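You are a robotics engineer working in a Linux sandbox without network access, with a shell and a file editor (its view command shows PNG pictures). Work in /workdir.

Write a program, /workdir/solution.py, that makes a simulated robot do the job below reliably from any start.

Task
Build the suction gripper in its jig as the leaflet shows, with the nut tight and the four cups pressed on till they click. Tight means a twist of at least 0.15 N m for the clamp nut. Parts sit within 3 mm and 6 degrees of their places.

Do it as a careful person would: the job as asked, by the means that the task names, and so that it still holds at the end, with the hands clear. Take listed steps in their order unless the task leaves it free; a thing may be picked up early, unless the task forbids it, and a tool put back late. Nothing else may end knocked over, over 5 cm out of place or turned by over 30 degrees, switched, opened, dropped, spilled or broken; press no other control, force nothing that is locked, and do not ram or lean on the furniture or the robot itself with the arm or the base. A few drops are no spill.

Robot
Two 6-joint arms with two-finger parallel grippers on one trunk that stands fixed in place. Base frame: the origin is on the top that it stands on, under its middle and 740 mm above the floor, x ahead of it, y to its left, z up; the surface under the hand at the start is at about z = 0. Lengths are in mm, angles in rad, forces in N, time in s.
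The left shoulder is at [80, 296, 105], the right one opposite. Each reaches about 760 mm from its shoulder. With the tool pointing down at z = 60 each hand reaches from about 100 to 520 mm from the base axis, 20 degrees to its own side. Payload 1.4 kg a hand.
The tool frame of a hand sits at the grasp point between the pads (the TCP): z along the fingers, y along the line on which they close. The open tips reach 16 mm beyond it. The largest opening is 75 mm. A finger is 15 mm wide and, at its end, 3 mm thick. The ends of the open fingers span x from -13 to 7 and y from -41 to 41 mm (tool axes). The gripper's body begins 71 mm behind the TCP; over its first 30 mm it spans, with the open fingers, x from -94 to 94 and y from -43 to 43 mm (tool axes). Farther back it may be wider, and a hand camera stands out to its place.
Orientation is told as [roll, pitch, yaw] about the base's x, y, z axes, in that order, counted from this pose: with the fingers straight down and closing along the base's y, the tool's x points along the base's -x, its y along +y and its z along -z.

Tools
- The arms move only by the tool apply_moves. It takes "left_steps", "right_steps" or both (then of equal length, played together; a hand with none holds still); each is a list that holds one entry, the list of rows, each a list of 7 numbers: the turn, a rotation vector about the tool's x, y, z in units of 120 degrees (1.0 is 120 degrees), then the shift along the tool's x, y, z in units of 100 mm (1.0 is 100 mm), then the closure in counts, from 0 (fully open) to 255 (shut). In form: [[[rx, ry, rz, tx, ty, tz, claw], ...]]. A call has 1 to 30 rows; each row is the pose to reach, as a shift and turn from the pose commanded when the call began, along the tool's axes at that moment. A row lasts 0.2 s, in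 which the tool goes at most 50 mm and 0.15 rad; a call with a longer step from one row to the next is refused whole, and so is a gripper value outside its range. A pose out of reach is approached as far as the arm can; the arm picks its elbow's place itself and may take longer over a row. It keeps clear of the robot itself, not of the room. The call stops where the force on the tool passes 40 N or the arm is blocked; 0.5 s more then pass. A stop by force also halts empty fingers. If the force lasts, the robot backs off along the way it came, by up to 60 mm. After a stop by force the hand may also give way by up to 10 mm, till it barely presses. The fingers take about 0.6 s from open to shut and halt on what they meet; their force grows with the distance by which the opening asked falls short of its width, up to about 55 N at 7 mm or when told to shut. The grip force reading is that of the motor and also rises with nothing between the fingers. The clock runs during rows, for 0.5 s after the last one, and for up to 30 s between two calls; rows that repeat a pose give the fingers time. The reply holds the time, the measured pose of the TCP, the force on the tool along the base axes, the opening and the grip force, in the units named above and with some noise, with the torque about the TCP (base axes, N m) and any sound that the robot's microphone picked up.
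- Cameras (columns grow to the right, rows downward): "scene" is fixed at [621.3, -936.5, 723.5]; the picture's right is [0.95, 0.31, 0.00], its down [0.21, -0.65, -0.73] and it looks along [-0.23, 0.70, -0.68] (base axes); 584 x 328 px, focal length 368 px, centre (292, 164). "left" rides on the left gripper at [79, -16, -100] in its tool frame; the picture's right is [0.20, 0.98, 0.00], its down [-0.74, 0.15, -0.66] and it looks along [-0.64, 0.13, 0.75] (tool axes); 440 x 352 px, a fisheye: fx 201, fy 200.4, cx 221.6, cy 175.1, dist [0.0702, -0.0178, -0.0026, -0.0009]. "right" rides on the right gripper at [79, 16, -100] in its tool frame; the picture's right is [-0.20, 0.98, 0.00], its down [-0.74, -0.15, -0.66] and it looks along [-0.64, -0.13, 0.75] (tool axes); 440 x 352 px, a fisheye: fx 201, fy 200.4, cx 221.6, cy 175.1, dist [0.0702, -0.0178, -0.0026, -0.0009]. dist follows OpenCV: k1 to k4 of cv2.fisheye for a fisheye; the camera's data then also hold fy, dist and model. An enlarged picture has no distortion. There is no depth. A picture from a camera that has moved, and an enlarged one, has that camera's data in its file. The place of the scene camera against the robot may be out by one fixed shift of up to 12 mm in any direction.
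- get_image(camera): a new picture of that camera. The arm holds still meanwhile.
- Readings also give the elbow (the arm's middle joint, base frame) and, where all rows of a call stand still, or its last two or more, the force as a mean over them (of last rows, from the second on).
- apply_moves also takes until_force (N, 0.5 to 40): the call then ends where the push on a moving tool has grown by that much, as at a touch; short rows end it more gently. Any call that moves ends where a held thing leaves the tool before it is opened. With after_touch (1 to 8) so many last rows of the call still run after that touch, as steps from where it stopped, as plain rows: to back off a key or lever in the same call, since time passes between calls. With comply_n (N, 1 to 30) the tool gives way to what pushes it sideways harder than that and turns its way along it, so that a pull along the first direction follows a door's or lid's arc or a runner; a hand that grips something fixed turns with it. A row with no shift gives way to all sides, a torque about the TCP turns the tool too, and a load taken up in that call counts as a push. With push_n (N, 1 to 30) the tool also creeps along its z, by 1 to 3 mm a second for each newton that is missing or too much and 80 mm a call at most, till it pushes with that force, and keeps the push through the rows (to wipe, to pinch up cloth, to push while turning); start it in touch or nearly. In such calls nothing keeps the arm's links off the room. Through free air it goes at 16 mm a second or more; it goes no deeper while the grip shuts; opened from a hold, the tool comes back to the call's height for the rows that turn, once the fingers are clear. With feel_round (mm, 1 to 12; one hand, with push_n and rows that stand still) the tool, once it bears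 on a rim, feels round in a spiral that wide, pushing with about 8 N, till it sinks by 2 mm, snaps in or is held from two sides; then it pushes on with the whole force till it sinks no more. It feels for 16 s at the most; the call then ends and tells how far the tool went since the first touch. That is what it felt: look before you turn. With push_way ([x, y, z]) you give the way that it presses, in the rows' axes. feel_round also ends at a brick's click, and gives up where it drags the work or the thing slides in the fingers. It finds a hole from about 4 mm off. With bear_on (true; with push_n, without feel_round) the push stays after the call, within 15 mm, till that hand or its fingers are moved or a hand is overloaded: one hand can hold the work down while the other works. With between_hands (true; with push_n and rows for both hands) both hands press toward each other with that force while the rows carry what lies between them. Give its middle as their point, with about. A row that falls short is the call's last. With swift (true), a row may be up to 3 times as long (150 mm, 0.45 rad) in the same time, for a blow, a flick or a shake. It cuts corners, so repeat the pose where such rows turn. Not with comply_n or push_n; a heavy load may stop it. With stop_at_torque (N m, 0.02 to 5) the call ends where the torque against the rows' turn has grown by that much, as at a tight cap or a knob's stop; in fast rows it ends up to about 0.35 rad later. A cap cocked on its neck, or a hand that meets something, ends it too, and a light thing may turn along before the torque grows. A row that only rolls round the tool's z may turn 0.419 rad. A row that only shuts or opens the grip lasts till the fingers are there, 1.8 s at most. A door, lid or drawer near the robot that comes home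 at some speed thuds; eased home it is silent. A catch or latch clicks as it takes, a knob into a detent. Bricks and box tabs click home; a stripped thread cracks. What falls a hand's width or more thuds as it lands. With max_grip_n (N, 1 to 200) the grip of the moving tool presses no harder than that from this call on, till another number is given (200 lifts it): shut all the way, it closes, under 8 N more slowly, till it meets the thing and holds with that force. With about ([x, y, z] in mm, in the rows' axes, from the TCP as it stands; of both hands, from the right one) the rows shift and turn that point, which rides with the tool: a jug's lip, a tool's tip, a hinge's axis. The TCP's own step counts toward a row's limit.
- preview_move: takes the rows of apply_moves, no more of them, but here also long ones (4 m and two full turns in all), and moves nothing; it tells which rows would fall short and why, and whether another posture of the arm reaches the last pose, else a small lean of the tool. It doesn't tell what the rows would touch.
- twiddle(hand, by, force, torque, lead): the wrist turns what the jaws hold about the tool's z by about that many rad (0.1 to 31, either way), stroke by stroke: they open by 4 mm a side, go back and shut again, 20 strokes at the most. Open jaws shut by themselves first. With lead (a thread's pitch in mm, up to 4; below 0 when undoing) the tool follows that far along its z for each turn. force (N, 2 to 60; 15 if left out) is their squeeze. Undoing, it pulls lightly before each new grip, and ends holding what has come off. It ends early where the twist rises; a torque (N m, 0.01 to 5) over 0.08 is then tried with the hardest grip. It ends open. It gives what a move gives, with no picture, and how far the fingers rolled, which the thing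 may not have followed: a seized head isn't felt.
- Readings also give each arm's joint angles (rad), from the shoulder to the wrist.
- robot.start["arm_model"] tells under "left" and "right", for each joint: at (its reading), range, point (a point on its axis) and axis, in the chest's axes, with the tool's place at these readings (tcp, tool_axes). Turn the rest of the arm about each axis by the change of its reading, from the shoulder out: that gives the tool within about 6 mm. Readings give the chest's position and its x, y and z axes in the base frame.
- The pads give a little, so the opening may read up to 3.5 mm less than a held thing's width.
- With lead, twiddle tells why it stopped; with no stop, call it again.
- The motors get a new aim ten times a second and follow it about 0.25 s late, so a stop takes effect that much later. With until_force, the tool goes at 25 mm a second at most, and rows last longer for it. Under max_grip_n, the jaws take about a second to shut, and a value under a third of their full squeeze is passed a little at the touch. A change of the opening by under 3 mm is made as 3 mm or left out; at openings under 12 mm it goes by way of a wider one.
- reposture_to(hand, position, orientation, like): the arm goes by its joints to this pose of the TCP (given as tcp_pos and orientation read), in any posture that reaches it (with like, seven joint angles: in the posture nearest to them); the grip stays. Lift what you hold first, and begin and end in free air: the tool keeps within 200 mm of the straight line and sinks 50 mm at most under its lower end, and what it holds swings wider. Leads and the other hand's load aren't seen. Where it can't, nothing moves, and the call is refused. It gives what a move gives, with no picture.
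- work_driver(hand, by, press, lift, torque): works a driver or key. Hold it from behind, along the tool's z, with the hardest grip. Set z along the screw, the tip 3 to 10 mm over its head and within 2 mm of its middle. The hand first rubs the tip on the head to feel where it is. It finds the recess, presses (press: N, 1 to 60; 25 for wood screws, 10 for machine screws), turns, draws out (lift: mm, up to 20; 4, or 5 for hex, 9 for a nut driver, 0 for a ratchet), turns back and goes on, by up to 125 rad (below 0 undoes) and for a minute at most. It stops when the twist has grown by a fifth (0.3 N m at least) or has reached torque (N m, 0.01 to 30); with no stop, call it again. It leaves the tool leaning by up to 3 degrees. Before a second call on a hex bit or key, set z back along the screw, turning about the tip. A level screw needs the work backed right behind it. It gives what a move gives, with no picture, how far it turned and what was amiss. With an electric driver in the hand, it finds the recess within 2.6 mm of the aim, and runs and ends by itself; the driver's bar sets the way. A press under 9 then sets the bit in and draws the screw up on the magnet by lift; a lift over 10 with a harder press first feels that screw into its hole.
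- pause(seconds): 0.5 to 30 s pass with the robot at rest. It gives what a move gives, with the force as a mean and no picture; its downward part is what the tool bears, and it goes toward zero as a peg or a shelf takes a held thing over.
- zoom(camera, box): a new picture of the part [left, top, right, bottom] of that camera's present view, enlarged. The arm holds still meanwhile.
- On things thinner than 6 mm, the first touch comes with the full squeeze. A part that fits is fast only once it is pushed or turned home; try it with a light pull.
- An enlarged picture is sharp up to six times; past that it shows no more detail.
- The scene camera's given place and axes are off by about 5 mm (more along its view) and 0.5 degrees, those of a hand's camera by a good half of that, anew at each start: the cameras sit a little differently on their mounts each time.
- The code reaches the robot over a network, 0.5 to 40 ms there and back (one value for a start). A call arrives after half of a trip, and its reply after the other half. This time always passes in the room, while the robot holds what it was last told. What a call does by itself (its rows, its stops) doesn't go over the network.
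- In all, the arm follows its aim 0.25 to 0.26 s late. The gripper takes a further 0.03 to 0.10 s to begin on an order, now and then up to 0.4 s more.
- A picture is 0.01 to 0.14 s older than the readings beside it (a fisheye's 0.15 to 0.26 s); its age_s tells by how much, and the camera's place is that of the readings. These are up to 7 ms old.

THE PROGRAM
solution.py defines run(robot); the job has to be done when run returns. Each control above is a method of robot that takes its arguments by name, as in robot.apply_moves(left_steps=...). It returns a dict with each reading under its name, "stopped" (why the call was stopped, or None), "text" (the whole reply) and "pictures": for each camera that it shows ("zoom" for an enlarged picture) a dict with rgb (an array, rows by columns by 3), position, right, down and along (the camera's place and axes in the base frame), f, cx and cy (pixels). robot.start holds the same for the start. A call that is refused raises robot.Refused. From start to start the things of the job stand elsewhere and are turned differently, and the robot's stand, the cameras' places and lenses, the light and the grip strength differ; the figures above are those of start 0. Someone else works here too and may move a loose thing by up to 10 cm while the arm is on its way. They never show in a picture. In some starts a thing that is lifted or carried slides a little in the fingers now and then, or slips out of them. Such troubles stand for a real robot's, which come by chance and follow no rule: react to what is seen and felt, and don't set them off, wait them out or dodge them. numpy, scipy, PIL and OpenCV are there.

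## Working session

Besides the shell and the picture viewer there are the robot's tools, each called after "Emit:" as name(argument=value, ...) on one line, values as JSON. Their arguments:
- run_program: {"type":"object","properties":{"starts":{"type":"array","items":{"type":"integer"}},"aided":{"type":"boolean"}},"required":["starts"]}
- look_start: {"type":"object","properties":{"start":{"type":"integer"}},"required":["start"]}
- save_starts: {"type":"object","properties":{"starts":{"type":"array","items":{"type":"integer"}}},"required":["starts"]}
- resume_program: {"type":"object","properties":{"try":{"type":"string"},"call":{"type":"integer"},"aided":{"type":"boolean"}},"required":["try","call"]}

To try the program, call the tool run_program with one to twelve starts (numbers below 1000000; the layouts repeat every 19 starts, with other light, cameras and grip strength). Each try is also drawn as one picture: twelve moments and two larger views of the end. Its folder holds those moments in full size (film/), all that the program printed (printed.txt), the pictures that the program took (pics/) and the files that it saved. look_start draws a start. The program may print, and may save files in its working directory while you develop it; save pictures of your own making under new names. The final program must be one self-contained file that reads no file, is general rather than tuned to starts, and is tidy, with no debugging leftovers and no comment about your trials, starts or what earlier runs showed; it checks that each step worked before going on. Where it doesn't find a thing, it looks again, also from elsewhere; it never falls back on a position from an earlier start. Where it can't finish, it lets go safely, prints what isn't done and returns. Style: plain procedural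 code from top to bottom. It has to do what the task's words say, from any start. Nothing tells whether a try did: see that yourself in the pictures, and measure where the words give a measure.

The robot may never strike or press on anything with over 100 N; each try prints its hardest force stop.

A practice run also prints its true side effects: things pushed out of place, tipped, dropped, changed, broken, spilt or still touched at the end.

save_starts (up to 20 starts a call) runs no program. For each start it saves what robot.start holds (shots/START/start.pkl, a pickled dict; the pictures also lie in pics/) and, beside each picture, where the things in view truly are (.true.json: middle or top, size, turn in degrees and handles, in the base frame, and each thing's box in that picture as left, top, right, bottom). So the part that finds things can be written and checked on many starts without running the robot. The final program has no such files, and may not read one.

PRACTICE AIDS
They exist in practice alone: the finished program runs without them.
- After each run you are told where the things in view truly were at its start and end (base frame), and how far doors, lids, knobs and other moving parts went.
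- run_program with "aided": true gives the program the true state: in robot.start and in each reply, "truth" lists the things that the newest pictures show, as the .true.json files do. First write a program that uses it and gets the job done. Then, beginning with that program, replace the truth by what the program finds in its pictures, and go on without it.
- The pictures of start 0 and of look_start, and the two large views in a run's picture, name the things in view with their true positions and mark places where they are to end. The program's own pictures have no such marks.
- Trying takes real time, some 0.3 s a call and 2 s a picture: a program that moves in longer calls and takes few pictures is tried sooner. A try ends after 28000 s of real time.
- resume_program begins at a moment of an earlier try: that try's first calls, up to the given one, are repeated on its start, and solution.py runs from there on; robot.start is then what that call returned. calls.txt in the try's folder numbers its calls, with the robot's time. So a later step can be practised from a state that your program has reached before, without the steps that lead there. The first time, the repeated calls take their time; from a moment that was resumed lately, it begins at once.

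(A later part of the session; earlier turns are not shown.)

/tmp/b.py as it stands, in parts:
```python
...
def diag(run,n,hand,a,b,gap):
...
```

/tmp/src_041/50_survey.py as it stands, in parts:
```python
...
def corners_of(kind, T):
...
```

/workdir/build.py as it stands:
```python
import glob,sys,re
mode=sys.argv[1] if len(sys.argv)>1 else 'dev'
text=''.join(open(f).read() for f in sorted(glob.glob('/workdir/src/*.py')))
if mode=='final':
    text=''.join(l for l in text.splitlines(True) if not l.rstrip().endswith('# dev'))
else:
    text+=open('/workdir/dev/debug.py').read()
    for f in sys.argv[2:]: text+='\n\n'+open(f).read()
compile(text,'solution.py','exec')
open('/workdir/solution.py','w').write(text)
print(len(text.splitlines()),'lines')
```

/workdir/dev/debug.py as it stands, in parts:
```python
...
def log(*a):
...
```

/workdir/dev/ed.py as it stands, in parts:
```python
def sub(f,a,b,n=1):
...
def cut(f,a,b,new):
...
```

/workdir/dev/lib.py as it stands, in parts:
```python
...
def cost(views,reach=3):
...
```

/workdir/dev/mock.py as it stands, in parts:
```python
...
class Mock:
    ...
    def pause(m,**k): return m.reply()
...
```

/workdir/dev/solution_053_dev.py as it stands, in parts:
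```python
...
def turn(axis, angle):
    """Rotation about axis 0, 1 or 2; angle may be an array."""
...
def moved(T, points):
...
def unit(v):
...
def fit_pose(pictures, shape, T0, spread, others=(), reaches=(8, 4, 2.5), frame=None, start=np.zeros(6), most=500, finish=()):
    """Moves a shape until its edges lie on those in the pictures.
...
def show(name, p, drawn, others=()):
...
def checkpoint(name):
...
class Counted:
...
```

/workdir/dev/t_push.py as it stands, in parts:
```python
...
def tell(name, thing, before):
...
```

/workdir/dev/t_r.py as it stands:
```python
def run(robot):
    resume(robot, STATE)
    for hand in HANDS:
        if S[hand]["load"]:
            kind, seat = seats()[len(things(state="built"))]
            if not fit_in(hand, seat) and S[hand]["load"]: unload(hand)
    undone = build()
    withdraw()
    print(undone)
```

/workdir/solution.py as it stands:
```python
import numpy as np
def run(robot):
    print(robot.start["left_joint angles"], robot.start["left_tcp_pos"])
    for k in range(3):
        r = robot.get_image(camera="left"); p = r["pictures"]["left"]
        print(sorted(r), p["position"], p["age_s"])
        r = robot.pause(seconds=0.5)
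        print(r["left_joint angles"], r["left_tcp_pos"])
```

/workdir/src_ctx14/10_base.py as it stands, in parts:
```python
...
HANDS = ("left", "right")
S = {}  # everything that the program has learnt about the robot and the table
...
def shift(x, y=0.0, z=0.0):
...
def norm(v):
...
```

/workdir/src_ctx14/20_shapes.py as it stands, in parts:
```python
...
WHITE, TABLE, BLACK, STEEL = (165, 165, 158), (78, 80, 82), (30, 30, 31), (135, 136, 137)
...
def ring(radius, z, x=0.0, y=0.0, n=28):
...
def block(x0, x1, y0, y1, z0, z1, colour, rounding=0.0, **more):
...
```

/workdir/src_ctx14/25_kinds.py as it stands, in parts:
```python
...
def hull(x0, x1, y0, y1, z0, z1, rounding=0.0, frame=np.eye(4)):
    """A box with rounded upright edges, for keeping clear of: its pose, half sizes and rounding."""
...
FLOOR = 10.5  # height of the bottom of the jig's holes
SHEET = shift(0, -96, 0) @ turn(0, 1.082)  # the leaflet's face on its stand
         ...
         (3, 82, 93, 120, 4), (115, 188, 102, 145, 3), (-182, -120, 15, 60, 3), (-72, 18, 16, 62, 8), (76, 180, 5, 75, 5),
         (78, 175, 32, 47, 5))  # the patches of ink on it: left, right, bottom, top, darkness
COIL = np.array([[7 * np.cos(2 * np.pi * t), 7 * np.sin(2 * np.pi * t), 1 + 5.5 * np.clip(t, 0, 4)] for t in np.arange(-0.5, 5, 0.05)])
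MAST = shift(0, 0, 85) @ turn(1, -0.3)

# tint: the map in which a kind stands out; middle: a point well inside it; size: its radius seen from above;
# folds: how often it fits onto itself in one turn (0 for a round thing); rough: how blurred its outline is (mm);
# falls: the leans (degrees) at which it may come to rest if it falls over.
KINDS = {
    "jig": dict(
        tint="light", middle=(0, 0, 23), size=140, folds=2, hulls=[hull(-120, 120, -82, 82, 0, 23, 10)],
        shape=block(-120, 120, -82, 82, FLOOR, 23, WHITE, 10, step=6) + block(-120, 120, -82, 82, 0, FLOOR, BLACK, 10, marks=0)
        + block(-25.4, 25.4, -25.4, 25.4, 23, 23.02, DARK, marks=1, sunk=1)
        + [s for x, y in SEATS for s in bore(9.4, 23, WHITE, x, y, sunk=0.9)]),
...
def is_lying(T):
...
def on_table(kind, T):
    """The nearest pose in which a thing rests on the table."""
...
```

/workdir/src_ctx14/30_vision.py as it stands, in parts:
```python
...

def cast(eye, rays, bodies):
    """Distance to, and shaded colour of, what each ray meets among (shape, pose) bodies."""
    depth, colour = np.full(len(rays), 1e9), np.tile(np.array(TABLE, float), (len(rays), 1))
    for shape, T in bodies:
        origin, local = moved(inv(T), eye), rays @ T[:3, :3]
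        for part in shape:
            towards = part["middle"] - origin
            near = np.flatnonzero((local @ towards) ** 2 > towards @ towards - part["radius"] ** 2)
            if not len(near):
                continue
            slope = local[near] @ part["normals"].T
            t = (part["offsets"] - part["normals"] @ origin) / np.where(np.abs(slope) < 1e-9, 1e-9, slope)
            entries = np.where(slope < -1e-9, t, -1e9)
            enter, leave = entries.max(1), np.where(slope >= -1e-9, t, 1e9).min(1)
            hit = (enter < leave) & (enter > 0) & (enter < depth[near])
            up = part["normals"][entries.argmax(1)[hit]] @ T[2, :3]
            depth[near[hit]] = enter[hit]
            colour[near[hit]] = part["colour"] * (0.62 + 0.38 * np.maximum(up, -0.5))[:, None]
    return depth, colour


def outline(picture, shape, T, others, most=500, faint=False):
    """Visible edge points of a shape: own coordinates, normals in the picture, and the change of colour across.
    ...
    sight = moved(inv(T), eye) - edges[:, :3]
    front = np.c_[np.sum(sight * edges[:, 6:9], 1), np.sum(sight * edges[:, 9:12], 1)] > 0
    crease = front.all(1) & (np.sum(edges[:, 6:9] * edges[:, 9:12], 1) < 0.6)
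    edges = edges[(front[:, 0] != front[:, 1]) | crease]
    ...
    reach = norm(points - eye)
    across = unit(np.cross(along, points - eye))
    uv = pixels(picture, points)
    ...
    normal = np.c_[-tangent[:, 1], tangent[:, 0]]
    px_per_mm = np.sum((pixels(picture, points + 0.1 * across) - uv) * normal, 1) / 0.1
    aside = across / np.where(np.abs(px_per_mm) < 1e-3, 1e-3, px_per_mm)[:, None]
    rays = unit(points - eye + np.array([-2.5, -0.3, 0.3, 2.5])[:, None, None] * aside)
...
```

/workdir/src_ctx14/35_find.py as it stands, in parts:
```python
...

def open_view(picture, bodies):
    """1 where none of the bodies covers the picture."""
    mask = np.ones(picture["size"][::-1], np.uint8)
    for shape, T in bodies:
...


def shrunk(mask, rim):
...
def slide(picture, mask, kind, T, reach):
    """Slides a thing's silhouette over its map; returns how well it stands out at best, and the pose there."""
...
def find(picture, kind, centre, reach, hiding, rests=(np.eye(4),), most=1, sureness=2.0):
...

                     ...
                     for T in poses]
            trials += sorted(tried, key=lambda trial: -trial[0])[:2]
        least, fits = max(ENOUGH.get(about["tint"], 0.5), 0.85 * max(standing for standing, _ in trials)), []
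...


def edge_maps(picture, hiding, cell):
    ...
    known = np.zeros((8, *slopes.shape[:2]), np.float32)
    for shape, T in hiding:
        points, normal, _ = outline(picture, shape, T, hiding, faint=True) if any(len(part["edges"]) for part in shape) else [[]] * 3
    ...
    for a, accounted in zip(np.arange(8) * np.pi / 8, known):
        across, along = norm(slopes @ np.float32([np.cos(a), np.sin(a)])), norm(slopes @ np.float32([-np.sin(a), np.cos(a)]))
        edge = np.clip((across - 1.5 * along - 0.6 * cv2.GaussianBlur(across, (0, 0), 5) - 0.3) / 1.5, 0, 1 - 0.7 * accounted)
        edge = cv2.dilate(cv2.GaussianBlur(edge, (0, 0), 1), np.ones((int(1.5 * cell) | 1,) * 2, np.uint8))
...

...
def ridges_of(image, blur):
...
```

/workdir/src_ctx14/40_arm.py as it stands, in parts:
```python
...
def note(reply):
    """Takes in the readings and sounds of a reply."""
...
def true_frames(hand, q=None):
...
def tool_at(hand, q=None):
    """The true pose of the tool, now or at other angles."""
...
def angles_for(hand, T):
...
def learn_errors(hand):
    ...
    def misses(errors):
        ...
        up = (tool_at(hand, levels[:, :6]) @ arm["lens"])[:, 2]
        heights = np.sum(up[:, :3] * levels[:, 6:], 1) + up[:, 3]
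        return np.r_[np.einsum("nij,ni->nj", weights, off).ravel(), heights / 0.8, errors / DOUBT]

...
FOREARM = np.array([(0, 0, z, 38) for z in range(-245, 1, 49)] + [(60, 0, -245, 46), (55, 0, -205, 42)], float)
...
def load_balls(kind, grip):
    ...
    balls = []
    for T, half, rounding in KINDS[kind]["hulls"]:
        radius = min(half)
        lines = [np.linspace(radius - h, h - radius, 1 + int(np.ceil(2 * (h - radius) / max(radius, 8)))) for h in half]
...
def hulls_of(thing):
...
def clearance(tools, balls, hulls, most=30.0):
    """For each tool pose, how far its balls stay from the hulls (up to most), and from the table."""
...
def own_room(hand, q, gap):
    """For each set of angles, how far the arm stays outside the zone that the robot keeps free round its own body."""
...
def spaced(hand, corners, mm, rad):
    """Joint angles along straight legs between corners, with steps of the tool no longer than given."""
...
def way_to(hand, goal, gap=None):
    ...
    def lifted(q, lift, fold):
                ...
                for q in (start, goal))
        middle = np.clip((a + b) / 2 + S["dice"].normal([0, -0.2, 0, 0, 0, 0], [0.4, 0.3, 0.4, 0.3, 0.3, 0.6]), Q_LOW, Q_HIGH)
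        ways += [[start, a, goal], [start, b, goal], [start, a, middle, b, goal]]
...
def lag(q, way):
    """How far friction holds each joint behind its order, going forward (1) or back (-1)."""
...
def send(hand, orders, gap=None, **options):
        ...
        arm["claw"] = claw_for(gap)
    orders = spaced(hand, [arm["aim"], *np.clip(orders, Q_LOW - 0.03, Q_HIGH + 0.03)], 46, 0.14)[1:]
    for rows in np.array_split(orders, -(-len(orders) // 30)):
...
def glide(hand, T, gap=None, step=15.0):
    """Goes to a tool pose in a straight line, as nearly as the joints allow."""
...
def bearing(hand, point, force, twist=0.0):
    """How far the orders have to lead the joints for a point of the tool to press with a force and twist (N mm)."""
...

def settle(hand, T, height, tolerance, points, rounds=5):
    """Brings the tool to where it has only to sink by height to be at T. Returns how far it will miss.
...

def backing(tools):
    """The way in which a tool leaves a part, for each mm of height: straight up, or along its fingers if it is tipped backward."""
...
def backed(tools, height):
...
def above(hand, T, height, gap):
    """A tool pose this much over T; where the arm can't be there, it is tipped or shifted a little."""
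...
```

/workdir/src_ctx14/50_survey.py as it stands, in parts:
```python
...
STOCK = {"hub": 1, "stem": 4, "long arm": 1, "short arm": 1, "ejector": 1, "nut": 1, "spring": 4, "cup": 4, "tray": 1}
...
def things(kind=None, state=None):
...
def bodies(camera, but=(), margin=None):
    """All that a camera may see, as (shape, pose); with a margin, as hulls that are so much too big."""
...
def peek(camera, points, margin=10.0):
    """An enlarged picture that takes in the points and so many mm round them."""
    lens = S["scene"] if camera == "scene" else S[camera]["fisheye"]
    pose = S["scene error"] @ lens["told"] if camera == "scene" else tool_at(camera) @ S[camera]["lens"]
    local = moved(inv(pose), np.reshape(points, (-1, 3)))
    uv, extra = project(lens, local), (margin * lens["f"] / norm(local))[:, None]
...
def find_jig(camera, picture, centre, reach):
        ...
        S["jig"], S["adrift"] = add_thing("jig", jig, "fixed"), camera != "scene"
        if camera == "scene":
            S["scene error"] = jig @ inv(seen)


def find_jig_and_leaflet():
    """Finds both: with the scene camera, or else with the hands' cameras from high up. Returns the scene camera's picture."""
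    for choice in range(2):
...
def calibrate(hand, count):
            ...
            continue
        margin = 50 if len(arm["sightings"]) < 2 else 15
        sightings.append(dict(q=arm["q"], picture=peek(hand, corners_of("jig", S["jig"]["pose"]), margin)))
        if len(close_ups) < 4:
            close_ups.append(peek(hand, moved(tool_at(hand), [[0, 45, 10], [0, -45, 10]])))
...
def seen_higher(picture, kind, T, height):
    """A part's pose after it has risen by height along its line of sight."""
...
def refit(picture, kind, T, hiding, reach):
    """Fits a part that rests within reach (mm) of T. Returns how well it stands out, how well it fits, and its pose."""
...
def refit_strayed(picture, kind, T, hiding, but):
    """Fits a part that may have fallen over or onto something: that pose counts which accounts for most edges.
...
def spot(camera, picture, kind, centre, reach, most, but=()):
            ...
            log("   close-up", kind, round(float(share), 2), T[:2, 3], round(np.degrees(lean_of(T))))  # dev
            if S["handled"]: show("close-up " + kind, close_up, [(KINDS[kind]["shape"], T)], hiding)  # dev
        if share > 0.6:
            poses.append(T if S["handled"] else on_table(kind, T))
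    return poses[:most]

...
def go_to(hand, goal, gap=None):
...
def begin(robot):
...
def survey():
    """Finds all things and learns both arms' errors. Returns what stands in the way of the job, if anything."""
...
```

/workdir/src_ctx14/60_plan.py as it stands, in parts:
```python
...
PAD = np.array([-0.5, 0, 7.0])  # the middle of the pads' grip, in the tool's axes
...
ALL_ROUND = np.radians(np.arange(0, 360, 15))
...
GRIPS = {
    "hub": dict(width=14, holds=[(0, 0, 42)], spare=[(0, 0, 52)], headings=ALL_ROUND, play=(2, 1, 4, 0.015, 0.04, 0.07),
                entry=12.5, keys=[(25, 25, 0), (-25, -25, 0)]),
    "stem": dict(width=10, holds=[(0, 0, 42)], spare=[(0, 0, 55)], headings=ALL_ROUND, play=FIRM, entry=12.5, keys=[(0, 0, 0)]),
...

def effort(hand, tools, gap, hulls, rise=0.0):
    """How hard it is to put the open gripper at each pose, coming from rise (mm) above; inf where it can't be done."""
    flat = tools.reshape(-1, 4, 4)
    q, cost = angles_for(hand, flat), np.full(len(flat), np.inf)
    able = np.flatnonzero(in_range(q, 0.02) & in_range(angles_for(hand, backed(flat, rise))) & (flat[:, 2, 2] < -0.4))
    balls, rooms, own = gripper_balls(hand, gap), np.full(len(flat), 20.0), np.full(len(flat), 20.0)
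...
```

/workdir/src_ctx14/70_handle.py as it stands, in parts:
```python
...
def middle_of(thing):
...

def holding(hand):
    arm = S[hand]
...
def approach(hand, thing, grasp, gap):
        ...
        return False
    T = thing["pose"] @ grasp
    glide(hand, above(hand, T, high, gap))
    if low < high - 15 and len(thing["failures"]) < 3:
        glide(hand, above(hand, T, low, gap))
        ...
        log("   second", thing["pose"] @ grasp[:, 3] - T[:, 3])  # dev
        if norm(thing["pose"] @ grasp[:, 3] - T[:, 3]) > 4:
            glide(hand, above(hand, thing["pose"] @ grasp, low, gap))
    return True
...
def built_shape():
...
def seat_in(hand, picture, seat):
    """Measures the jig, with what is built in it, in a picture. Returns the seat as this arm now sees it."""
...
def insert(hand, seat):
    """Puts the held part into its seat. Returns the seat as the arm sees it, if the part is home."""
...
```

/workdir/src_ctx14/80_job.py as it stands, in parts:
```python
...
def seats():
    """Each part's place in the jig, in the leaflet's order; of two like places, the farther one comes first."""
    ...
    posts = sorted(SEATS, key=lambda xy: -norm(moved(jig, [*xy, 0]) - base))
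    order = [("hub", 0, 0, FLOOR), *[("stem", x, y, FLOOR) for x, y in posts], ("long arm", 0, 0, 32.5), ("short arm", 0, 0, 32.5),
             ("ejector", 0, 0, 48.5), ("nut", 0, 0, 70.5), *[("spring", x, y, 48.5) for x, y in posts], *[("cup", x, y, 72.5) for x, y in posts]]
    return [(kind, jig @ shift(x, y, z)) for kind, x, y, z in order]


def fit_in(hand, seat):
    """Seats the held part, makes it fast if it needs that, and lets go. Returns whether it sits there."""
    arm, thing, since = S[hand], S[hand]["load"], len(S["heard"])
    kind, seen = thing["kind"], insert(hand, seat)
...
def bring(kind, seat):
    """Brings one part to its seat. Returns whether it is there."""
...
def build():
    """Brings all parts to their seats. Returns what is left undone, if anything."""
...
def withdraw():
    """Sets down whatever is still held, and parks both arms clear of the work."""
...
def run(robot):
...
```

```bash
cd /workdir && grep -n "def send" -A32 src/40_arm.py | grep -n "dev\|arm\[\"aim\"\] = rows" ; grep -n "def follow" -A10 src/40_arm.py; grep -n "seen = seat_in(hand, picture, seat)" -A5 src/70_handle.py; grep -n "def seat_in" -A10 src/70_handle.py | cut -c1-170; grep -n "T, share, _, _ = fit_pose(own" -A4 src/50_survey.py | cut -c1-150; grep -n "for standing, P in trials" -A10 src/50_survey.py | cut -c1-170; sed -n '/^def build/,$p' src/80_job.py; grep -n "def begin" -A12 src/50_survey.py
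```

```text
12:266-        arm["aim"] = rows[-1]
13:267-        data("send", hand, rows, arm["q"], arm["force"], arm["gap"])  # dev
14:268-        if re.sub(r"stops so far: \d+(, the hardest at \d+ N)?", "", S["heard"][before:]).strip(): log("HEARD", S["heard"][before:])  # dev
19:273-            log("RESYNC", reply["stopped"], (arm["q"] - arm["aim"]) * 1000)  # dev
279:def follow(hand, path, gap=None, lead=0.0, **options):
280-    """Moves along a path of joint angles, leading each joint by its friction, and comes to rest at the end."""
281-    led = path[1:] + lag(path[1:], np.tanh(np.diff(path, axis=0) * max(len(path) - 1, 1) / 0.004))
282-    done = send(hand, np.array([*led, led[-1], path[-1]]) + lead, gap, **options)
283-    if not options and np.abs(S[hand]["q"] - path[-1]).max() > 0.022:
284-        note(S["robot"].pause(seconds=0.6))  # a stretched arm may still be on its way
285-    return done
286-
287-
288-def travel(hand, goal, gap=None):
289-    """Goes to joint angles by a clear way. Returns whether it got there."""
343:    seen = seat_in(hand, picture, seat)
344-    show("aim " + kind, picture, [(built_shape(), S["seen"]), (KINDS[kind]["shape"], tool_at(hand) @ arm["grip"])], [(fingers(arm["gap"]), tool_at(hand))])  # dev
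345-    return seen
346-
347-
348-def inspect(hand, thing):
327:def seat_in(hand, picture, seat):
328-    """Measures the jig, with what is built in it, in a picture. Returns the seat as this arm now sees it."""
329-    jig, px = S["jig"]["pose"], scale_at(picture, seat[:3, 3])
330-    hiding = bodies(hand, but=[S["jig"], *[thing for thing in things(state="built") if thing["kind"] != "spring"]])
331-    seen, share, count, doubt = fit_pose([picture], built_shape(), jig, [2, 2, 0.7, 0.003, 0.003, 0.006], hiding,
332-                                         [max(3 * px, 5), max(1.5 * px, 4)], shift(seat[:3, 3]), finish=[max(px, 3), 2.5])
333-    log("   jig", round(float(share), 2), count, milli(inv(shift(seat[:3, 3])) @ seen @ inv(jig) @ shift(seat[:3, 3])), np.sqrt(np.diag(doubt))[:3])  # dev
334-    S["seen"] = seen  # dev
335-    return seen @ inv(jig) @ seat if share > 0.4 and count > 15 else seat
336-
337-
232:    T, share, _, _ = fit_pose(own, shape, np.eye(4), spread, (), (5, 3, 2.5), lens, start, 150)
233-    log("lens", hand, np.round([f[1] for f in fits], 2), share, vector(T) * [1, 1, 1, 1000, 1000, 1000])  # dev
234-    show("lens", own[0], [(fingers(75), T)], [])  # dev
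235-    arm["lens"] = inv(T) @ arm["told lens"]
236-    adopt(hand, arm["errors"])
363:    for standing, P in trials:
364-        P = fit_pose([picture], KINDS[kind]["shape"], P, [5, 5, 4, 0.1, 0.1, 0.1], hiding, [], shift(moved(P, middle)), most=150,
365-                     finish=narrowing(picture, kind, P, 0.02 * size + 3))[0]
366-        P, share, count = fine_fit(picture, kind, P, hiding, True)
367-        room = clearance(P[None], load_balls(kind, np.eye(4)), hulls)[0][0]
368-        log("      perch", kind, round(float(standing), 2), round(float(share), 2), count, moved(P, middle), round(np.degrees(lean_of(P))), round(room), round(heights
369-        if abs(room) < 7 and heights(kind, P)[0] > -5 and is_perched(kind, P):
370-            fits.append((nearest_twin(kind, P, on_table(kind, P)), share, count))
371-    return max(fits, key=lambda fit: fit[1] * fit[2], default=(T, 0.0, 0))
372-
373-
def build():
    """Brings all parts to their seats. Returns what is left undone, if anything."""
    order = seats()
    for step, (kind, seat) in enumerate(order):
        if step < len(things(state="built")): continue  # dev
        checkpoint("before %d %s" % (step, kind))  # dev
        if not bring(kind, seat):
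            return "these parts are not in place: " + ", ".join(kind for kind, _ in order[step:])


def withdraw():
    """Sets down whatever is still held, and parks both arms clear of the work."""
    for hand in sorted(HANDS, key=lambda hand: hand != S["working"]):
        if S[hand]["load"]:
            unload(hand)
        if not S[hand]["load"] and norm(S[hand]["q"] - S[hand]["rest"]) > 0.2:
            travel(hand, S[hand]["rest"], 75)


def run(robot):
    robot = Counted(robot)  # dev
    begin(robot)
    try:
        undone = survey() or build()
    except robot.Refused as refusal:
        undone = "the robot refused a move: %s" % refusal
    checkpoint("end")  # dev
    with contextlib.suppress(robot.Refused):
        withdraw()
    print("Not done: " + undone if undone else "The gripper is built.")
483:def begin(robot):
484-    S.update(robot=robot, things=[], heard="", working=None, handled=False, dice=np.random.default_rng(0),
485-             scene=prepared(robot.start["pictures"]["scene"]))
486-    S["scene error"], S["lost at"] = np.eye(4), None
487-    for hand in HANDS:
488-        shoulder = robot.start["arm_model"][hand]["point"]
489-        base = np.array([*shoulder[0][:2], robot.start["chest position"][2]])
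490-        S[hand] = dict(base=base, bias=np.zeros(6), claw=0, load=None, sightings=[], levels=[], way=[],
491-                       fisheye=prepared(robot.start["pictures"][hand]))
492-    note(robot.start)
493-    for hand in HANDS:
494-        arm = S[hand]
495-        arm["lens"] = arm["told lens"] = inv(forward(hand, arm["q"])) @ arm["fisheye"]["told"]
```

```bash
cd /workdir && python3 - <<'E'
import sys; sys.path.insert(0,'/workdir/dev')
from ed import *
sub('src/40_arm.py','''    orders = spaced(hand, [arm["aim"], *np.clip''','''    arm["moving"] = True
    orders = spaced(hand, [arm["aim"], *np.clip''')
sub('src/40_arm.py','''def follow(hand, path, gap=None, lead=0.0, **options):
    """Moves along a path of joint angles, leading each joint by its friction, and comes to rest at the end."""''','''def come_to_rest(hand):
    """Waits until an arm is still; a stretched one swings on for a while after a move."""
    for _ in range(4):
        if S[hand]["moving"]:
            before = tool_at(hand)
            note(S["robot"].pause(seconds=0.5))
            S[hand]["moving"] = norm(tool_at(hand)[:3, 3] - before[:3, 3]) > 0.6
            if S[hand]["moving"]: log("   swing", hand, tool_at(hand)[:3, 3] - before[:3, 3], S[hand]["q"])  # dev


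def follow(hand, path, gap=None, lead=0.0, **options):
    """Moves along a path of joint angles, leading each joint by its friction."""''')
sub('src/40_arm.py','''        note(S["robot"].pause(seconds=0.6))  # a stretched arm may still be on its way
''','''        come_to_rest(hand)
''')
sub('src/50_survey.py','''    lens = S["scene"] if camera == "scene" else S[camera]["fisheye"]
    pose = S["scene error"] @ lens["told"] if camera == "scene" else tool_at(camera) @ S[camera]["lens"]
''','''    if camera == "scene":
        lens, pose = S["scene"], S["scene error"] @ S["scene"]["told"]
    else:
        come_to_rest(camera)  # a picture is a little older than the readings
        lens, pose = S[camera]["fisheye"], tool_at(camera) @ S[camera]["lens"]
''')
sub('src/50_survey.py','''        margin = 50 if len(arm["sightings"]) < 2 else 15
        sightings.append(dict(q=arm["q"], picture=peek(hand, corners_of("jig", S["jig"]["pose"]), margin)))
''','''        picture = peek(hand, corners_of("jig", S["jig"]["pose"]), 50 if len(arm["sightings"]) < 2 else 15)
        sightings.append(dict(q=arm["q"], picture=picture))
''')
sub('src/50_survey.py','claw=0, load=None,','claw=0, moving=False, load=None,')
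sub('src/50_survey.py','''    T, share, _, _ = fit_pose(own, shape, np.eye(4), spread, (), (5, 3, 2.5), lens, start, 150)
    log("lens", hand, np.round([f[1] for f in fits], 2), share, vector''','''    T = fit_pose(own, shape, np.eye(4), spread, (), (5, 3, 2.5), lens, start, 150)[0]
    log("lens", hand, np.round([f[1] for f in fits], 2), vector''')
sub('src/50_survey.py','    for standing, P in trials:\n        P = fit_pose','    for _, P in trials:\n        P = fit_pose')
sub('src/50_survey.py','log("      perch", kind, round(float(standing), 2), ','log("      perch", kind, ')
sub('src/70_handle.py','''    seen, share, count, doubt = fit_pose([picture], built_shape(), jig, [2, 2, 0.7, 0.003, 0.003, 0.006], hiding,
                                         [max''','''    seen, share, count, _ = fit_pose([picture], built_shape(), jig, [2, 2, 0.7, 0.003, 0.003, 0.006], hiding,
                                     [max''')
sub('src/70_handle.py',', np.sqrt(np.diag(doubt))[:3])  # dev',')  # dev')
cut('src/70_handle.py','    seen = seat_in(hand, picture, seat)\n    show("aim','def inspect','''    return seat_in(hand, picture, seat)


''')
sub('src/70_handle.py','''def holding(hand):''','''def slant_to(hand, point):
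    """How far the line of sight to a point runs over the table for each mm that it falls."""
    sight = point - (tool_at(hand) @ S[hand]["lens"])[:3, 3]
    return -sight[:2] / sight[2]


def cross_sights(hand, thing, middle, slant):
    """Moves a part along its line of sight toward where that crosses an earlier one, as far as the two differ enough to tell."""
    now = slant_to(hand, middle_of(thing))
    parallax = now - slant
    height = np.clip((middle_of(thing) - middle)[:2] @ parallax / (parallax @ parallax + 0.5), -3, 3)
    log("   crossed", round(height, 2), now, parallax)  # dev
    thing["pose"] = shift(*(-height * now), height) @ thing["pose"]


def holding(hand):''')
sub('src/70_handle.py','''    T = thing["pose"] @ grasp
    glide(hand, above(hand, T, high, gap))
''','''    T, middle, slant = thing["pose"] @ grasp, middle_of(thing), slant_to(hand, middle_of(thing))
    glide(hand, above(hand, T, high, gap))
''')
sub('src/70_handle.py','''        if norm(thing["pose"] @ grasp[:, 3] - T[:, 3]) > 4:
''','''        if "rough" in KINDS[thing["kind"]]:  # its size in a picture tells little of its height
            cross_sights(hand, thing, middle, slant)
        if norm(thing["pose"] @ grasp[:, 3] - T[:, 3]) > 4:
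''')
cut('src/80_job.py','def build():','def withdraw','''def build(to_do):
    """Brings all parts to their seats, and strikes them off the list. Returns what stands in the way, if anything."""
    for step, (kind, seat) in enumerate(seats()):
        if step < len(things(state="built")): continue  # dev
        checkpoint("before %d %s" % (step, kind))  # dev
        if not bring(kind, seat):
            return "the next %s could not be seated" % kind
        to_do.remove(kind)


''')
s=open('src/80_job.py').read()
s=s[:s.index('def run(robot):')]+'''def run(robot):
    robot = Counted(robot)  # dev
    begin(robot)
    to_do = [kind for kind in GRIPS for _ in range(STOCK[kind])]
    try:
        trouble = survey() or build(to_do)
    except (robot.Refused, ValueError, cv2.error) as error:
        import traceback; log("ERROR", traceback.format_exc())  # dev
        trouble = "the work broke off (%s)" % error
    checkpoint("end")  # dev
    with contextlib.suppress(robot.Refused):
        withdraw()
    print("Not done: %s. Not in place: %s." % (trouble, ", ".join(to_do)) if trouble else "The gripper is built.")
'''
s=s.replace('''    for step, (kind, seat) in enumerate(seats()):
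        if step < len(things(state="built")): continue  # dev
        checkpoint("before %d %s" % (step, kind))  # dev
''','''    step = -1  # dev
    for kind, seat in seats():
        step += 1  # dev
        if step < len(things(state="built")): continue  # dev
        checkpoint("before %d %s" % (step, kind))  # dev
''')
open('src/80_job.py','w').write(s)
s=open('src/10_base.py').read()
open('src/10_base.py','w').write('''"""Builds the suction gripper in its jig, in the leaflet's order: hub, stems, long arm, short arm, ejector, nut, springs, cups.

All things are found by fitting models of their shapes to the pictures. The arms' readings are off, so each arm is first
measured against the jig. Then each part is measured close up, gripped, measured again in the fingers together with its
seat, lined up, lowered in, and looked at once it has been let go. Poses are 4 x 4 matrices in mm, in the base frame.
"""
'''+s)
sub('dev/t_r.py','undone = build()','undone = build([kind for kind in GRIPS for _ in range(STOCK[kind])])')
sub('dev/t_r.py','    for hand in HANDS:\n','    for hand in HANDS:\n        S[hand]["moving"] = True\n    for hand in HANDS:\n')
E
cat dev/ed.py; python3 build.py final && python3 - <<'E'
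import ast,collections
src=open('/workdir/solution.py').read(); t=ast.parse(src)
names=collections.Counter(n.id for n in ast.walk(t) if isinstance(n,ast.Name) and isinstance(n.ctx,ast.Load))
top=[n.name for n in t.body if isinstance(n,ast.FunctionDef)]+[x.id for n in t.body if isinstance(n,ast.Assign) for y in n.targets for x in ast.walk(y) if isinstance(x,ast.Name)]
print('unused top',[n for n in top if not names[n]],'dups',[n for n,c in collections.Counter(top).items() if c>1])
import builtins
allst={n.id for n in ast.walk(t) if isinstance(n,ast.Name) and isinstance(n.ctx,ast.Store)}|{a.arg for n in ast.walk(t) if isinstance(n,ast.arguments) for a in n.args+[n.kwarg,n.vararg] if a}|{n.name for n in ast.walk(t) if isinstance(n,(ast.FunctionDef,ast.ExceptHandler))}
print('undefined',[n for n in names if n not in allst and not hasattr(builtins,n)])
for f in t.body:
    if isinstance(f,ast.FunctionDef):
        st={n.id for n in ast.walk(f) if isinstance(n,ast.Name) and isinstance(n.ctx,ast.Store)}|{a.arg for a in f.args.args}
        ld={n.id for n in ast.walk(f) if isinstance(n,ast.Name) and isinstance(n.ctx,ast.Load)}
        if st-ld-{'_'}: print('unused',f.name,st-ld-{'_'})
        if st&set(top): print('shadow',f.name,st&set(top))
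L=[len(l) for l in src.splitlines()]; print([sum(x>k for x in L) for k in (120,130,140,150)])
E
```

```text
def sub(f,a,b,n=1):
    f='/workdir/'+f; t=open(f).read(); assert t.count(a)>=1,(f,a); open(f,'w').write(t.replace(a,b) if n==0 else t.replace(a,b,n))
def cut(f,a,b,new):
    f='/workdir/'+f; t=open(f).read(); i=t.index(a); j=t.index(b,i) if b else len(t); open(f,'w').write(t[:i]+new+t[j:])
2434 lines
unused top [] dups []
undefined ['np', 'cv2', 'itertools', 'ndimage', 'least_squares', 'contextlib', 're', 'Rotation']
shadow solid {'ring'}
shadow cast {'bodies'}
shadow outline {'across'}
shadow open_view {'bodies'}
shadow edge_maps {'across'}
shadow learn_errors {'heights'}
unused load_balls {'rounding'}
shadow settle {'run'}
shadow effort {'rise'}
unused fit_in {'arm'}
[138, 46, 8, 0]
```

```bash
cd /workdir && grep -n "ring" src/20_shapes.py | sed -n 1,6p | cut -c1-140; awk 'length>132 && !/# dev$/ {print FILENAME":"FNR": "$0}' src/*.py
```

```text
12:    """The solid between two anticlockwise rings of corners, with points along its edges.
14:    marks says which edges count: none (0), those of the lower ring (1), or all (3).
21:    caps = [unit(np.cross(ring - ring.mean(0), ring[nxt] - ring.mean(0)).sum(0)) for ring in (low, high)]
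46:def ring(radius, z, x=0.0, y=0.0, n=28):
66:    return [solid(ring(r0, z0, x, y, n), ring(r1, z1, x, y, n), colour, **more)
src/25_kinds.py:39: PRINT = ((-197, 52, 274, 293, 6), (-190, -112, 195, 236, 4), (-88, -12, 195, 236, 2), (15, 88, 195, 236, 2), (115, 188, 195, 243, 2),
src/25_kinds.py:40:          (120, 183, 217, 243, 4), (-188, -112, 102, 140, 2), (-180, -125, 117, 150, 4), (-66, -39, 124, 149, 9), (-98, -15, 93, 126, 4),
src/25_kinds.py:43: COIL = np.array([[7 * np.cos(2 * np.pi * t), 7 * np.sin(2 * np.pi * t), 1 + 5.5 * np.clip(t, 0, 4)] for t in np.arange(-0.5, 5, 0.05)])
src/25_kinds.py:55:     "leaflet": dict(hulls=[hull(-210, 210, 0, 300, -120, 0, frame=SHEET)], shape=block(-210, 210, 0, 297, -1, 0, WHITE, frame=SHEET, step=8)),
src/35_find.py:92:     uv = np.stack(np.meshgrid(*[np.arange(a - (rim + spare) * cell, b + (rim + spare) * cell, cell) for a, b in zip(low, high)]), -1)
src/35_find.py:104:     merit = np.where((cover > 0.45) & (wide > 0.3), (inner / (cover + 1e-6) - outer / (wide + 1e-6)) * np.minimum(cover + 0.3, 1), -1)
src/35_find.py:122:             tried = [slide(picture, mask, kind, shift(*(blob - moved(T, about["middle"]))[:2]) @ T, 0.8 * about["size"] + 2 + 10 * is_lying(rest))
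src/35_find.py:142:         points, normal, _ = outline(picture, shape, T, hiding, faint=True) if any(len(part["edges"]) for part in shape) else [[]] * 3
src/35_find.py:152:         maps.append(cv2.resize(cv2.GaussianBlur(edge, (0, 0), 0.7 * cell), None, fx=1 / cell, fy=1 / cell, interpolation=cv2.INTER_AREA))
src/35_find.py:177:     """Moves a spring over the table until its wire lies on the bright ridges of a picture; returns its pose and how well it fits."""
src/35_find.py:179:     ridges = ridges_of(np.log(picture["planes"][..., 0] + 4) / 0.08, max(0.5 * px, 0.5)) * shrunk(open_view(picture, hiding), 2.5 * px)
src/35_find.py:185:         for yaw, spin in itertools.product(np.linspace(-swing, swing, swings) if is_lying(T) else [0], np.linspace(-twist, twist, twists)):
src/35_find.py:206:     power = (cv2.matchTemplate(window ** 2, np.ones_like(model), cv2.TM_CCORR) + 20) * (cv2.matchTemplate(seen, model ** 2, cv2.TM_CCORR) + 0.5)
src/40_arm.py:122:     return [one for thing in S["things"] if thing["state"] != "held" and not any(thing is b for b in but) for one in hulls_of(thing)]
src/40_arm.py:208:         own = np.minimum(own_room(hand, path, max(S[hand]["gap"], gap or 0)), clearance(true_frames(hand, path)[2], FOREARM, others)[0])
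src/40_arm.py:222:         a, b = (lifted(q + S["dice"].normal(0, spread * np.array([0.1, 0, 0.2, 0.2, 0.3, 1])), *S["dice"].uniform([0.05, -0.3], [0.5, 0.8]))
src/40_arm.py:401:     for tip, out in ((0, 0), (0.1, 0), (0, -10), (0, 10), (0.2, 0), (0, -25), (0, 25), (0.3, 0), (0, -45), (0, 45), (0.2, 30), (0.45, 0)):
src/50_survey.py:345:     poses = np.array([seen_higher(picture, kind, T, height) for height in np.arange(5, 110, 2) - moved(T, KINDS[kind]["middle"])[2]])
src/50_survey.py:360:     starts = [shift(moved(T, middle) - moved(P, middle)) @ P for rest in rests for P in turn(2, np.arange(0, 6.28, 0.07 * len(rests))) @ rest]
src/50_survey.py:413:             share, T = refit_strayed(close_up, kind, T, hiding, but) if S["handled"] else refit(close_up, kind, on_table(kind, T), hiding, 10)[1:]
src/60_plan.py:26:                       play=(2, 1, 4, 0.015, 0.06, 0.02), entry=49, keys=[(0, 60, 0), (0, -60, 0)], holes=[(0, 60, 13), (0, -60, 13)]),
src/60_plan.py:32:     "cup": dict(width=40, squeeze=18, give=12, holds=[(0, 0, 22)], spare=[(0, 0, z) for z in (18, 20, 25, 28, 31)], headings=ALL_ROUND,
src/60_plan.py:64:             awkward.append(((tilt - 0.21) / 0.3) ** 2 + norm(np.array(hold[:2])) / 30 + loss + abs(hold[2] - about["holds"][0][2]) / 8
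src/60_plan.py:98:     strain = 1.5 * q[able, 4] ** 2 + 0.15 * q[able, 5] ** 2 + 3 * np.maximum(1 - q[able, 2], 0) + 2 * np.maximum(q[able, 2] - 2.3, 0)
src/70_handle.py:198:     """How well a part can be got at in each pose, which is best at a middling reach and far from other things; and its room there."""
src/70_handle.py:228:     ways, tilt, roll = turn(2, dice.uniform(0, 2 * np.pi, count))[:, :3, 0], 1.13 * dice.random(count) ** 0.5, dice.uniform(-1.7, 1.7, count)
src/70_handle.py:297:     if cost.min() == np.inf or not go_to(hand, angles_for(hand, above(hand, place @ inv(arm["grip"]), 60, arm["gap"]))) or not holding(hand):
src/70_handle.py:445:     if cost.min() == np.inf or not go_to(hand, angles_for(hand, above(hand, shift(0, 0, entry) @ seat @ inv(arm["grip"]), 30, arm["gap"]))):
src/75_fasten.py:45:         follow(hand, np.vstack([arm["q"], path[path[:, 5] > arm["q"][5] + 0.05]]), lead=bearing(hand, PAD, [0, 0, -2]), stop_at_torque=0.2)
src/80_job.py:10:              ("ejector", 0, 0, 48.5), ("nut", 0, 0, 70.5), *[("spring", x, y, 48.5) for x, y in posts], *[("cup", x, y, 72.5) for x, y in posts]]
src/80_job.py:65:         loose = sorted(things(kind, "loose"), key=lambda thing: (not thing["strayed"], norm(middle_of(thing) - S[S["main"]]["base"])))
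```

```bash
cd /workdir && cp solution.py /tmp/before_wrap.py && python3 - <<'E'
import sys; sys.path.insert(0,'/workdir/dev')
from ed import *
def line(f,start,new):
    L=open('/workdir/'+f).read().split('\n'); k=[i for i,l in enumerate(L) if l.strip().startswith(start)]; assert len(k)==1,(f,start,k)
    ind=L[k[0]][:len(L[k[0]])-len(L[k[0]].lstrip())]; L[k[0]]='\n'.join(ind+x if x else x for x in new.split('\n')); open('/workdir/'+f,'w').write('\n'.join(L))
cut('src/25_kinds.py','PRINT = ','MAST = ','''# the patches of ink on it: left, right, bottom, top, darkness
PRINT = ((-197, 52, 274, 293, 6), (-190, -112, 195, 236, 4), (-88, -12, 195, 236, 2), (15, 88, 195, 236, 2),
         (115, 188, 195, 243, 2), (120, 183, 217, 243, 4), (-188, -112, 102, 140, 2), (-180, -125, 117, 150, 4),
         (-66, -39, 124, 149, 9), (-98, -15, 93, 126, 4), (3, 82, 93, 120, 4), (115, 188, 102, 145, 3),
         (-182, -120, 15, 60, 3), (-72, 18, 16, 62, 8), (76, 180, 5, 75, 5), (78, 175, 32, 47, 5))
COIL = np.array([[7 * np.cos(2 * np.pi * t), 7 * np.sin(2 * np.pi * t), 1 + 5.5 * np.clip(t, 0, 4)]
                 for t in np.arange(-0.5, 5, 0.05)])  # the course of a spring's wire
''')
line('src/25_kinds.py','"leaflet": dict(','''"leaflet": dict(
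    hulls=[hull(-210, 210, 0, 300, -120, 0, frame=SHEET)], shape=block(-210, 210, 0, 297, -1, 0, WHITE, frame=SHEET, step=8)),''')
f='src/35_find.py'
line(f,'uv = np.stack(np.meshgrid(*[np.arange(a - (rim','''border = (rim + spare) * cell
uv = np.stack(np.meshgrid(*[np.arange(a - border, b + border, cell) for a, b in zip(low, high)]), -1)''')
line(f,'merit = np.where((cover > 0.45)','''contrast = inner / (cover + 1e-6) - outer / (wide + 1e-6)
merit = np.where((cover > 0.45) & (wide > 0.3), contrast * np.minimum(cover + 0.3, 1), -1)''')
cut(f,'            tried = [slide(picture, mask, kind, shift(*(blob','            trials += ','''            near = 0.8 * about["size"] + 2 + 10 * is_lying(rest)
            tried = [slide(picture, mask, kind, shift(*(blob - moved(T, about["middle"]))[:2]) @ T, near) for T in poses]
''')
line(f,'points, normal, _ = outline(picture, shape, T, hiding, faint=True) if','''if not any(len(part["edges"]) for part in shape):
    continue
points, normal, _ = outline(picture, shape, T, hiding, faint=True)''')
line(f,'maps.append(cv2.resize(','''edge = cv2.GaussianBlur(edge, (0, 0), 0.7 * cell)
maps.append(cv2.resize(edge, None, fx=1 / cell, fy=1 / cell, interpolation=cv2.INTER_AREA))''')
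line(f,'"""Moves a spring over','"""Moves a spring over the table until its wire lies on a picture\'s bright ridges; returns its pose and how well it fits."""')
line(f,'ridges = ridges_of(np.log','''ridges = ridges_of(np.log(picture["planes"][..., 0] + 4) / 0.08, max(0.5 * px, 0.5))
ridges = ridges * shrunk(open_view(picture, hiding), 2.5 * px)''')
line(f,'for yaw, spin in itertools.product(np.linspace(-swing','''yaws = np.linspace(-swing, swing, swings) if is_lying(T) else [0]
for yaw, spin in itertools.product(yaws, np.linspace(-twist, twist, twists)):''')
line(f,'power = (cv2.matchTemplate(window ** 2, np.ones_like(model)','''power = ((cv2.matchTemplate(window ** 2, np.ones_like(model), cv2.TM_CCORR) + 20)
         * (cv2.matchTemplate(seen, model ** 2, cv2.TM_CCORR) + 0.5))''')
line(f,'across, along = norm(slopes','crosswise, along = norm(slopes @ np.float32([np.cos(a), np.sin(a)])), norm(slopes @ np.float32([-np.sin(a), np.cos(a)]))')
line(f,'edge = np.clip((across','edge = np.clip((crosswise - 1.5 * along - 0.6 * cv2.GaussianBlur(crosswise, (0, 0), 5) - 0.3) / 1.5, 0, 1 - 0.7 * accounted)')
sub(f,'def open_view(picture, bodies):\n    """1 where none of the bodies covers the picture."""','def open_view(picture, hiding):\n    """1 where none of the hiding bodies covers the picture."""')
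sub(f,'    for shape, T in bodies:','    for shape, T in hiding:')
f='src/30_vision.py'
sub(f,'def cast(eye, rays, bodies):','def cast(eye, rays, targets):'); sub(f,'among (shape, pose) bodies.','among the targets, each a shape and its pose.'); sub(f,'for shape, T in bodies:','for shape, T in targets:')
sub(f,'across = unit(np.cross(along','sideways = unit(np.cross(along'); sub(f,'0.1 * across)','0.1 * sideways)'); sub(f,'aside = across /','aside = sideways /')
sub('src/20_shapes.py','np.cross(ring - ring.mean(0), ring[nxt] - ring.mean(0)).sum(0)) for ring in','np.cross(rim - rim.mean(0), rim[nxt] - rim.mean(0)).sum(0)) for rim in')
f='src/40_arm.py'
sub(f,'heights = np.sum(up','standing = np.sum(up'); sub(f,'heights / 0.8','standing / 0.8')
sub(f,'    for T, half, rounding in KINDS[kind]["hulls"]:\n        radius','    for T, half, _ in KINDS[kind]["hulls"]:\n        radius')
line(f,'return [one for thing in S["things"] if thing["state"] != "held"','''return [one for thing in S["things"] if thing["state"] != "held" and not any(thing is b for b in but)
        for one in hulls_of(thing)]''')
line(f,'own = np.minimum(own_room(hand, path','''own = np.minimum(own_room(hand, path, max(S[hand]["gap"], gap or 0)),
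                 clearance(true_frames(hand, path)[2], FOREARM, others)[0])''')
cut(f,'        a, b = (lifted(q + S["dice"].normal','        middle = np.clip','''        sway = spread * np.array([0.1, 0, 0.2, 0.2, 0.3, 1])
        a, b = (lifted(q + S["dice"].normal(0, sway), *S["dice"].uniform([0.05, -0.3], [0.5, 0.8])) for q in (start, goal))
''')
line(f,'for tip, out in (','''for tip, out in ((0, 0), (0.1, 0), (0, -10), (0, 10), (0.2, 0), (0, -25), (0, 25), (0.3, 0), (0, -45), (0, 45),
                 (0.2, 30), (0.45, 0)):''')
t=open(f).read(); i=t.index('def settle(hand'); j=t.index('def backing'); import re
t=t[:i]+re.sub(r'\brun\b','descent',t[i:j])+t[j:]; open(f,'w').write(t)
line(f,'back, ramp = end - descent','''back = end - descent + lag(end, -np.sign(descent))
ramp = np.linspace(end - descent, end, 6) + lag(end, np.sign(descent))''')
f='src/50_survey.py'
line(f,'poses = np.array([seen_higher(picture, kind, T, height)','''rises = np.arange(5, 110, 2) - moved(T, KINDS[kind]["middle"])[2]
poses = np.array([seen_higher(picture, kind, T, height) for height in rises])''')
line(f,'starts = [shift(moved(T, middle) - moved(P, middle))','''yaws = np.arange(0, 6.28, 0.07 * len(rests))
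starts = [shift(moved(T, middle) - moved(P, middle)) @ P for rest in rests for P in turn(2, yaws) @ rest]''')
line(f,'share, T = refit_strayed(close_up','''if S["handled"]:
    share, T = refit_strayed(close_up, kind, T, hiding, but)
else:
    _, share, T = refit(close_up, kind, on_table(kind, T), hiding, 10)''')
f='src/60_plan.py'
sub(f,'keys=[(0, 60, 0), (0, -60, 0)], holes=','keys=[(0, 60, 0), (0, -60, 0)],\n                      holes=')
sub(f,'31)], headings=ALL_ROUND,\n                play=','31)],\n                headings=ALL_ROUND, play=')
sub(f,' + loss + abs(hold[2] - about["holds"][0][2]) / 8\n                           + 3',' + loss\n                           + abs(hold[2] - about["holds"][0][2]) / 8 + 3')
line(f,'strain = 1.5','''_, _, elbow, _, wrist, roll = q[able].T
strain = 1.5 * wrist ** 2 + 0.15 * roll ** 2 + 3 * np.maximum(1 - elbow, 0) + 2 * np.maximum(elbow - 2.3, 0)''')
sub(f,'hulls, rise=0.0):','hulls, drop=0.0):'); sub(f,'coming from rise (mm)','coming from drop (mm)'); sub(f,'backed(flat, rise)','backed(flat, drop)')
f='src/70_handle.py'
line(f,'"""How well a part can be got at','"""How well a part can be got at in each pose (best at a middling reach, far from other things), and its room there."""')
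line(f,'ways, tilt, roll = ','''ways = turn(2, dice.uniform(0, 2 * np.pi, count))[:, :3, 0]
tilt, roll = 1.13 * dice.random(count) ** 0.5, dice.uniform(-1.7, 1.7, count)''')
line(f,'if cost.min() == np.inf or not go_to(hand, angles_for(hand, above(hand, place @','''hover = above(hand, place @ inv(arm["grip"]), 60, arm["gap"])
if cost.min() == np.inf or not go_to(hand, angles_for(hand, hover)) or not holding(hand):''')
line(f,'if cost.min() == np.inf or not go_to(hand, angles_for(hand, above(hand, shift(0, 0, entry)','''hover = above(hand, shift(0, 0, entry) @ seat @ inv(arm["grip"]), 30, arm["gap"])
if cost.min() == np.inf or not go_to(hand, angles_for(hand, hover)):''')
line('src/75_fasten.py','follow(hand, np.vstack([arm["q"], path[path[:, 5] > arm','''path = np.vstack([arm["q"], path[path[:, 5] > arm["q"][5] + 0.05]])
follow(hand, path, lead=bearing(hand, PAD, [0, 0, -2]), stop_at_torque=0.2)''')
f='src/80_job.py'
cut(f,'    order = [("hub"','    return [(kind, jig','''    order = [("hub", 0, 0, FLOOR), *[("stem", x, y, FLOOR) for x, y in posts],
             ("long arm", 0, 0, 32.5), ("short arm", 0, 0, 32.5), ("ejector", 0, 0, 48.5), ("nut", 0, 0, 70.5),
             *[("spring", x, y, 48.5) for x, y in posts], *[("cup", x, y, 72.5) for x, y in posts]]
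''')
line(f,'loose = sorted(things(kind','''base = S[S["main"]]["base"]
loose = sorted(things(kind, "loose"), key=lambda thing: (not thing["strayed"], norm(middle_of(thing) - base)))''')
sub(f,'    arm, thing, since = S[hand], S[hand]["load"], len(S["heard"])','    thing, since = S[hand]["load"], len(S["heard"])')
E
grep -n "def fit_in" -A26 src/80_job.py | grep "arm"; grep -n "rise=" src/*.py; python3 build.py final; awk 'length>132' solution.py; diff /tmp/before_wrap.py solution.py | grep -c '^>'; sed -n '/^def settle(hand/,/^def backing/p;/^def edge_maps/,/^def direction_of/p' solution.py; grep -n "def tighten" -A22 src/75_fasten.py | grep dev
```

```text
36-    arm, thing = S[hand], S[hand]["load"]
37-    log("UNLOAD", thing["kind"], arm["gap"])  # dev
2462 lines
88
def edge_maps(picture, hiding, cell):
    """For each of eight directions, how near each cell (so many pixels wide) is to an edge that no known body accounts for."""
    slopes = np.stack(np.gradient(cv2.GaussianBlur(picture["planes"] * np.float32([1, 0.5, 0.5]), (0, 0), 1.3), axis=(1, 0)), -1)
    known = np.zeros((8, *slopes.shape[:2]), np.float32)
    for shape, T in hiding:
        if not any(len(part["edges"]) for part in shape):
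            continue
        points, normal, _ = outline(picture, shape, T, hiding, faint=True)
        for point, n in zip(points, normal):
            ends = pixels(picture, moved(T, point)) + np.outer((-4, 4), [-n[1], n[0]]) * cell / 2
            for k in direction_of(n) + np.arange(-1, 2):
                cv2.line(known[k % 8], *ends.astype(int), 1, int(2.5 * cell))
    maps = []
    for a, accounted in zip(np.arange(8) * np.pi / 8, known):
        crosswise, along = norm(slopes @ np.float32([np.cos(a), np.sin(a)])), norm(slopes @ np.float32([-np.sin(a), np.cos(a)]))
        edge = np.clip((crosswise - 1.5 * along - 0.6 * cv2.GaussianBlur(crosswise, (0, 0), 5) - 0.3) / 1.5, 0, 1 - 0.7 * accounted)
        edge = cv2.dilate(cv2.GaussianBlur(edge, (0, 0), 1), np.ones((int(1.5 * cell) | 1,) * 2, np.uint8))
        edge = cv2.GaussianBlur(edge, (0, 0), 0.7 * cell)
        maps.append(cv2.resize(edge, None, fx=1 / cell, fy=1 / cell, interpolation=cv2.INTER_AREA))
    return np.array(maps)


def direction_of(normal):
def settle(hand, T, height, tolerance, points, rounds=5):
    """Brings the tool to where it has only to sink by height to be at T. Returns how far it will miss.

    It makes the same short descent again and again and corrects its aim each time.
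    All joints turn in that descent, so none sticks, and it ends nearly alike each time.
    """
    arm, goal = S[hand], angles_for(hand, T)
    if np.isnan(goal).any():
        return np.inf
    goal, descent = lowered(hand, goal, -height), np.array([0.016, 0.03, 0.016, 0, 0, 0.025])
    J = jacobian(hand, goal)[:2]
    descent[3:5] = np.clip(np.linalg.lstsq(J[:, 3:5], -J @ descent, rcond=None)[0], -0.05, 0.05)
    for attempt in range(rounds):
        end = goal + arm["bias"]
        back = end - descent + lag(end, -np.sign(descent))
        ramp = np.linspace(end - descent, end, 6) + lag(end, np.sign(descent))
        send(hand, [(arm["q"] + 2 * back) / 3, back, *ramp, ramp[-1], end])
        arm["bias"] = np.clip(arm["bias"] + (goal - arm["q"]) * max(0.8 - 0.2 * attempt, 0.45), -0.02, 0.02)
        if miss_of(hand, T, points) < tolerance * (1 + 0.15 * attempt):
            break
    return miss_of(hand, T, points)


def backing(tools):
49-        log("   stroke", round(height, 1), snug, arm["gap"], moved(inv(seat) @ tool_at(hand), PAD), arm["torque"])  # dev
```

```bash
cd /workdir && python3 build.py dev && cp -r src src_ctx15
```

```text
2581 lines
```

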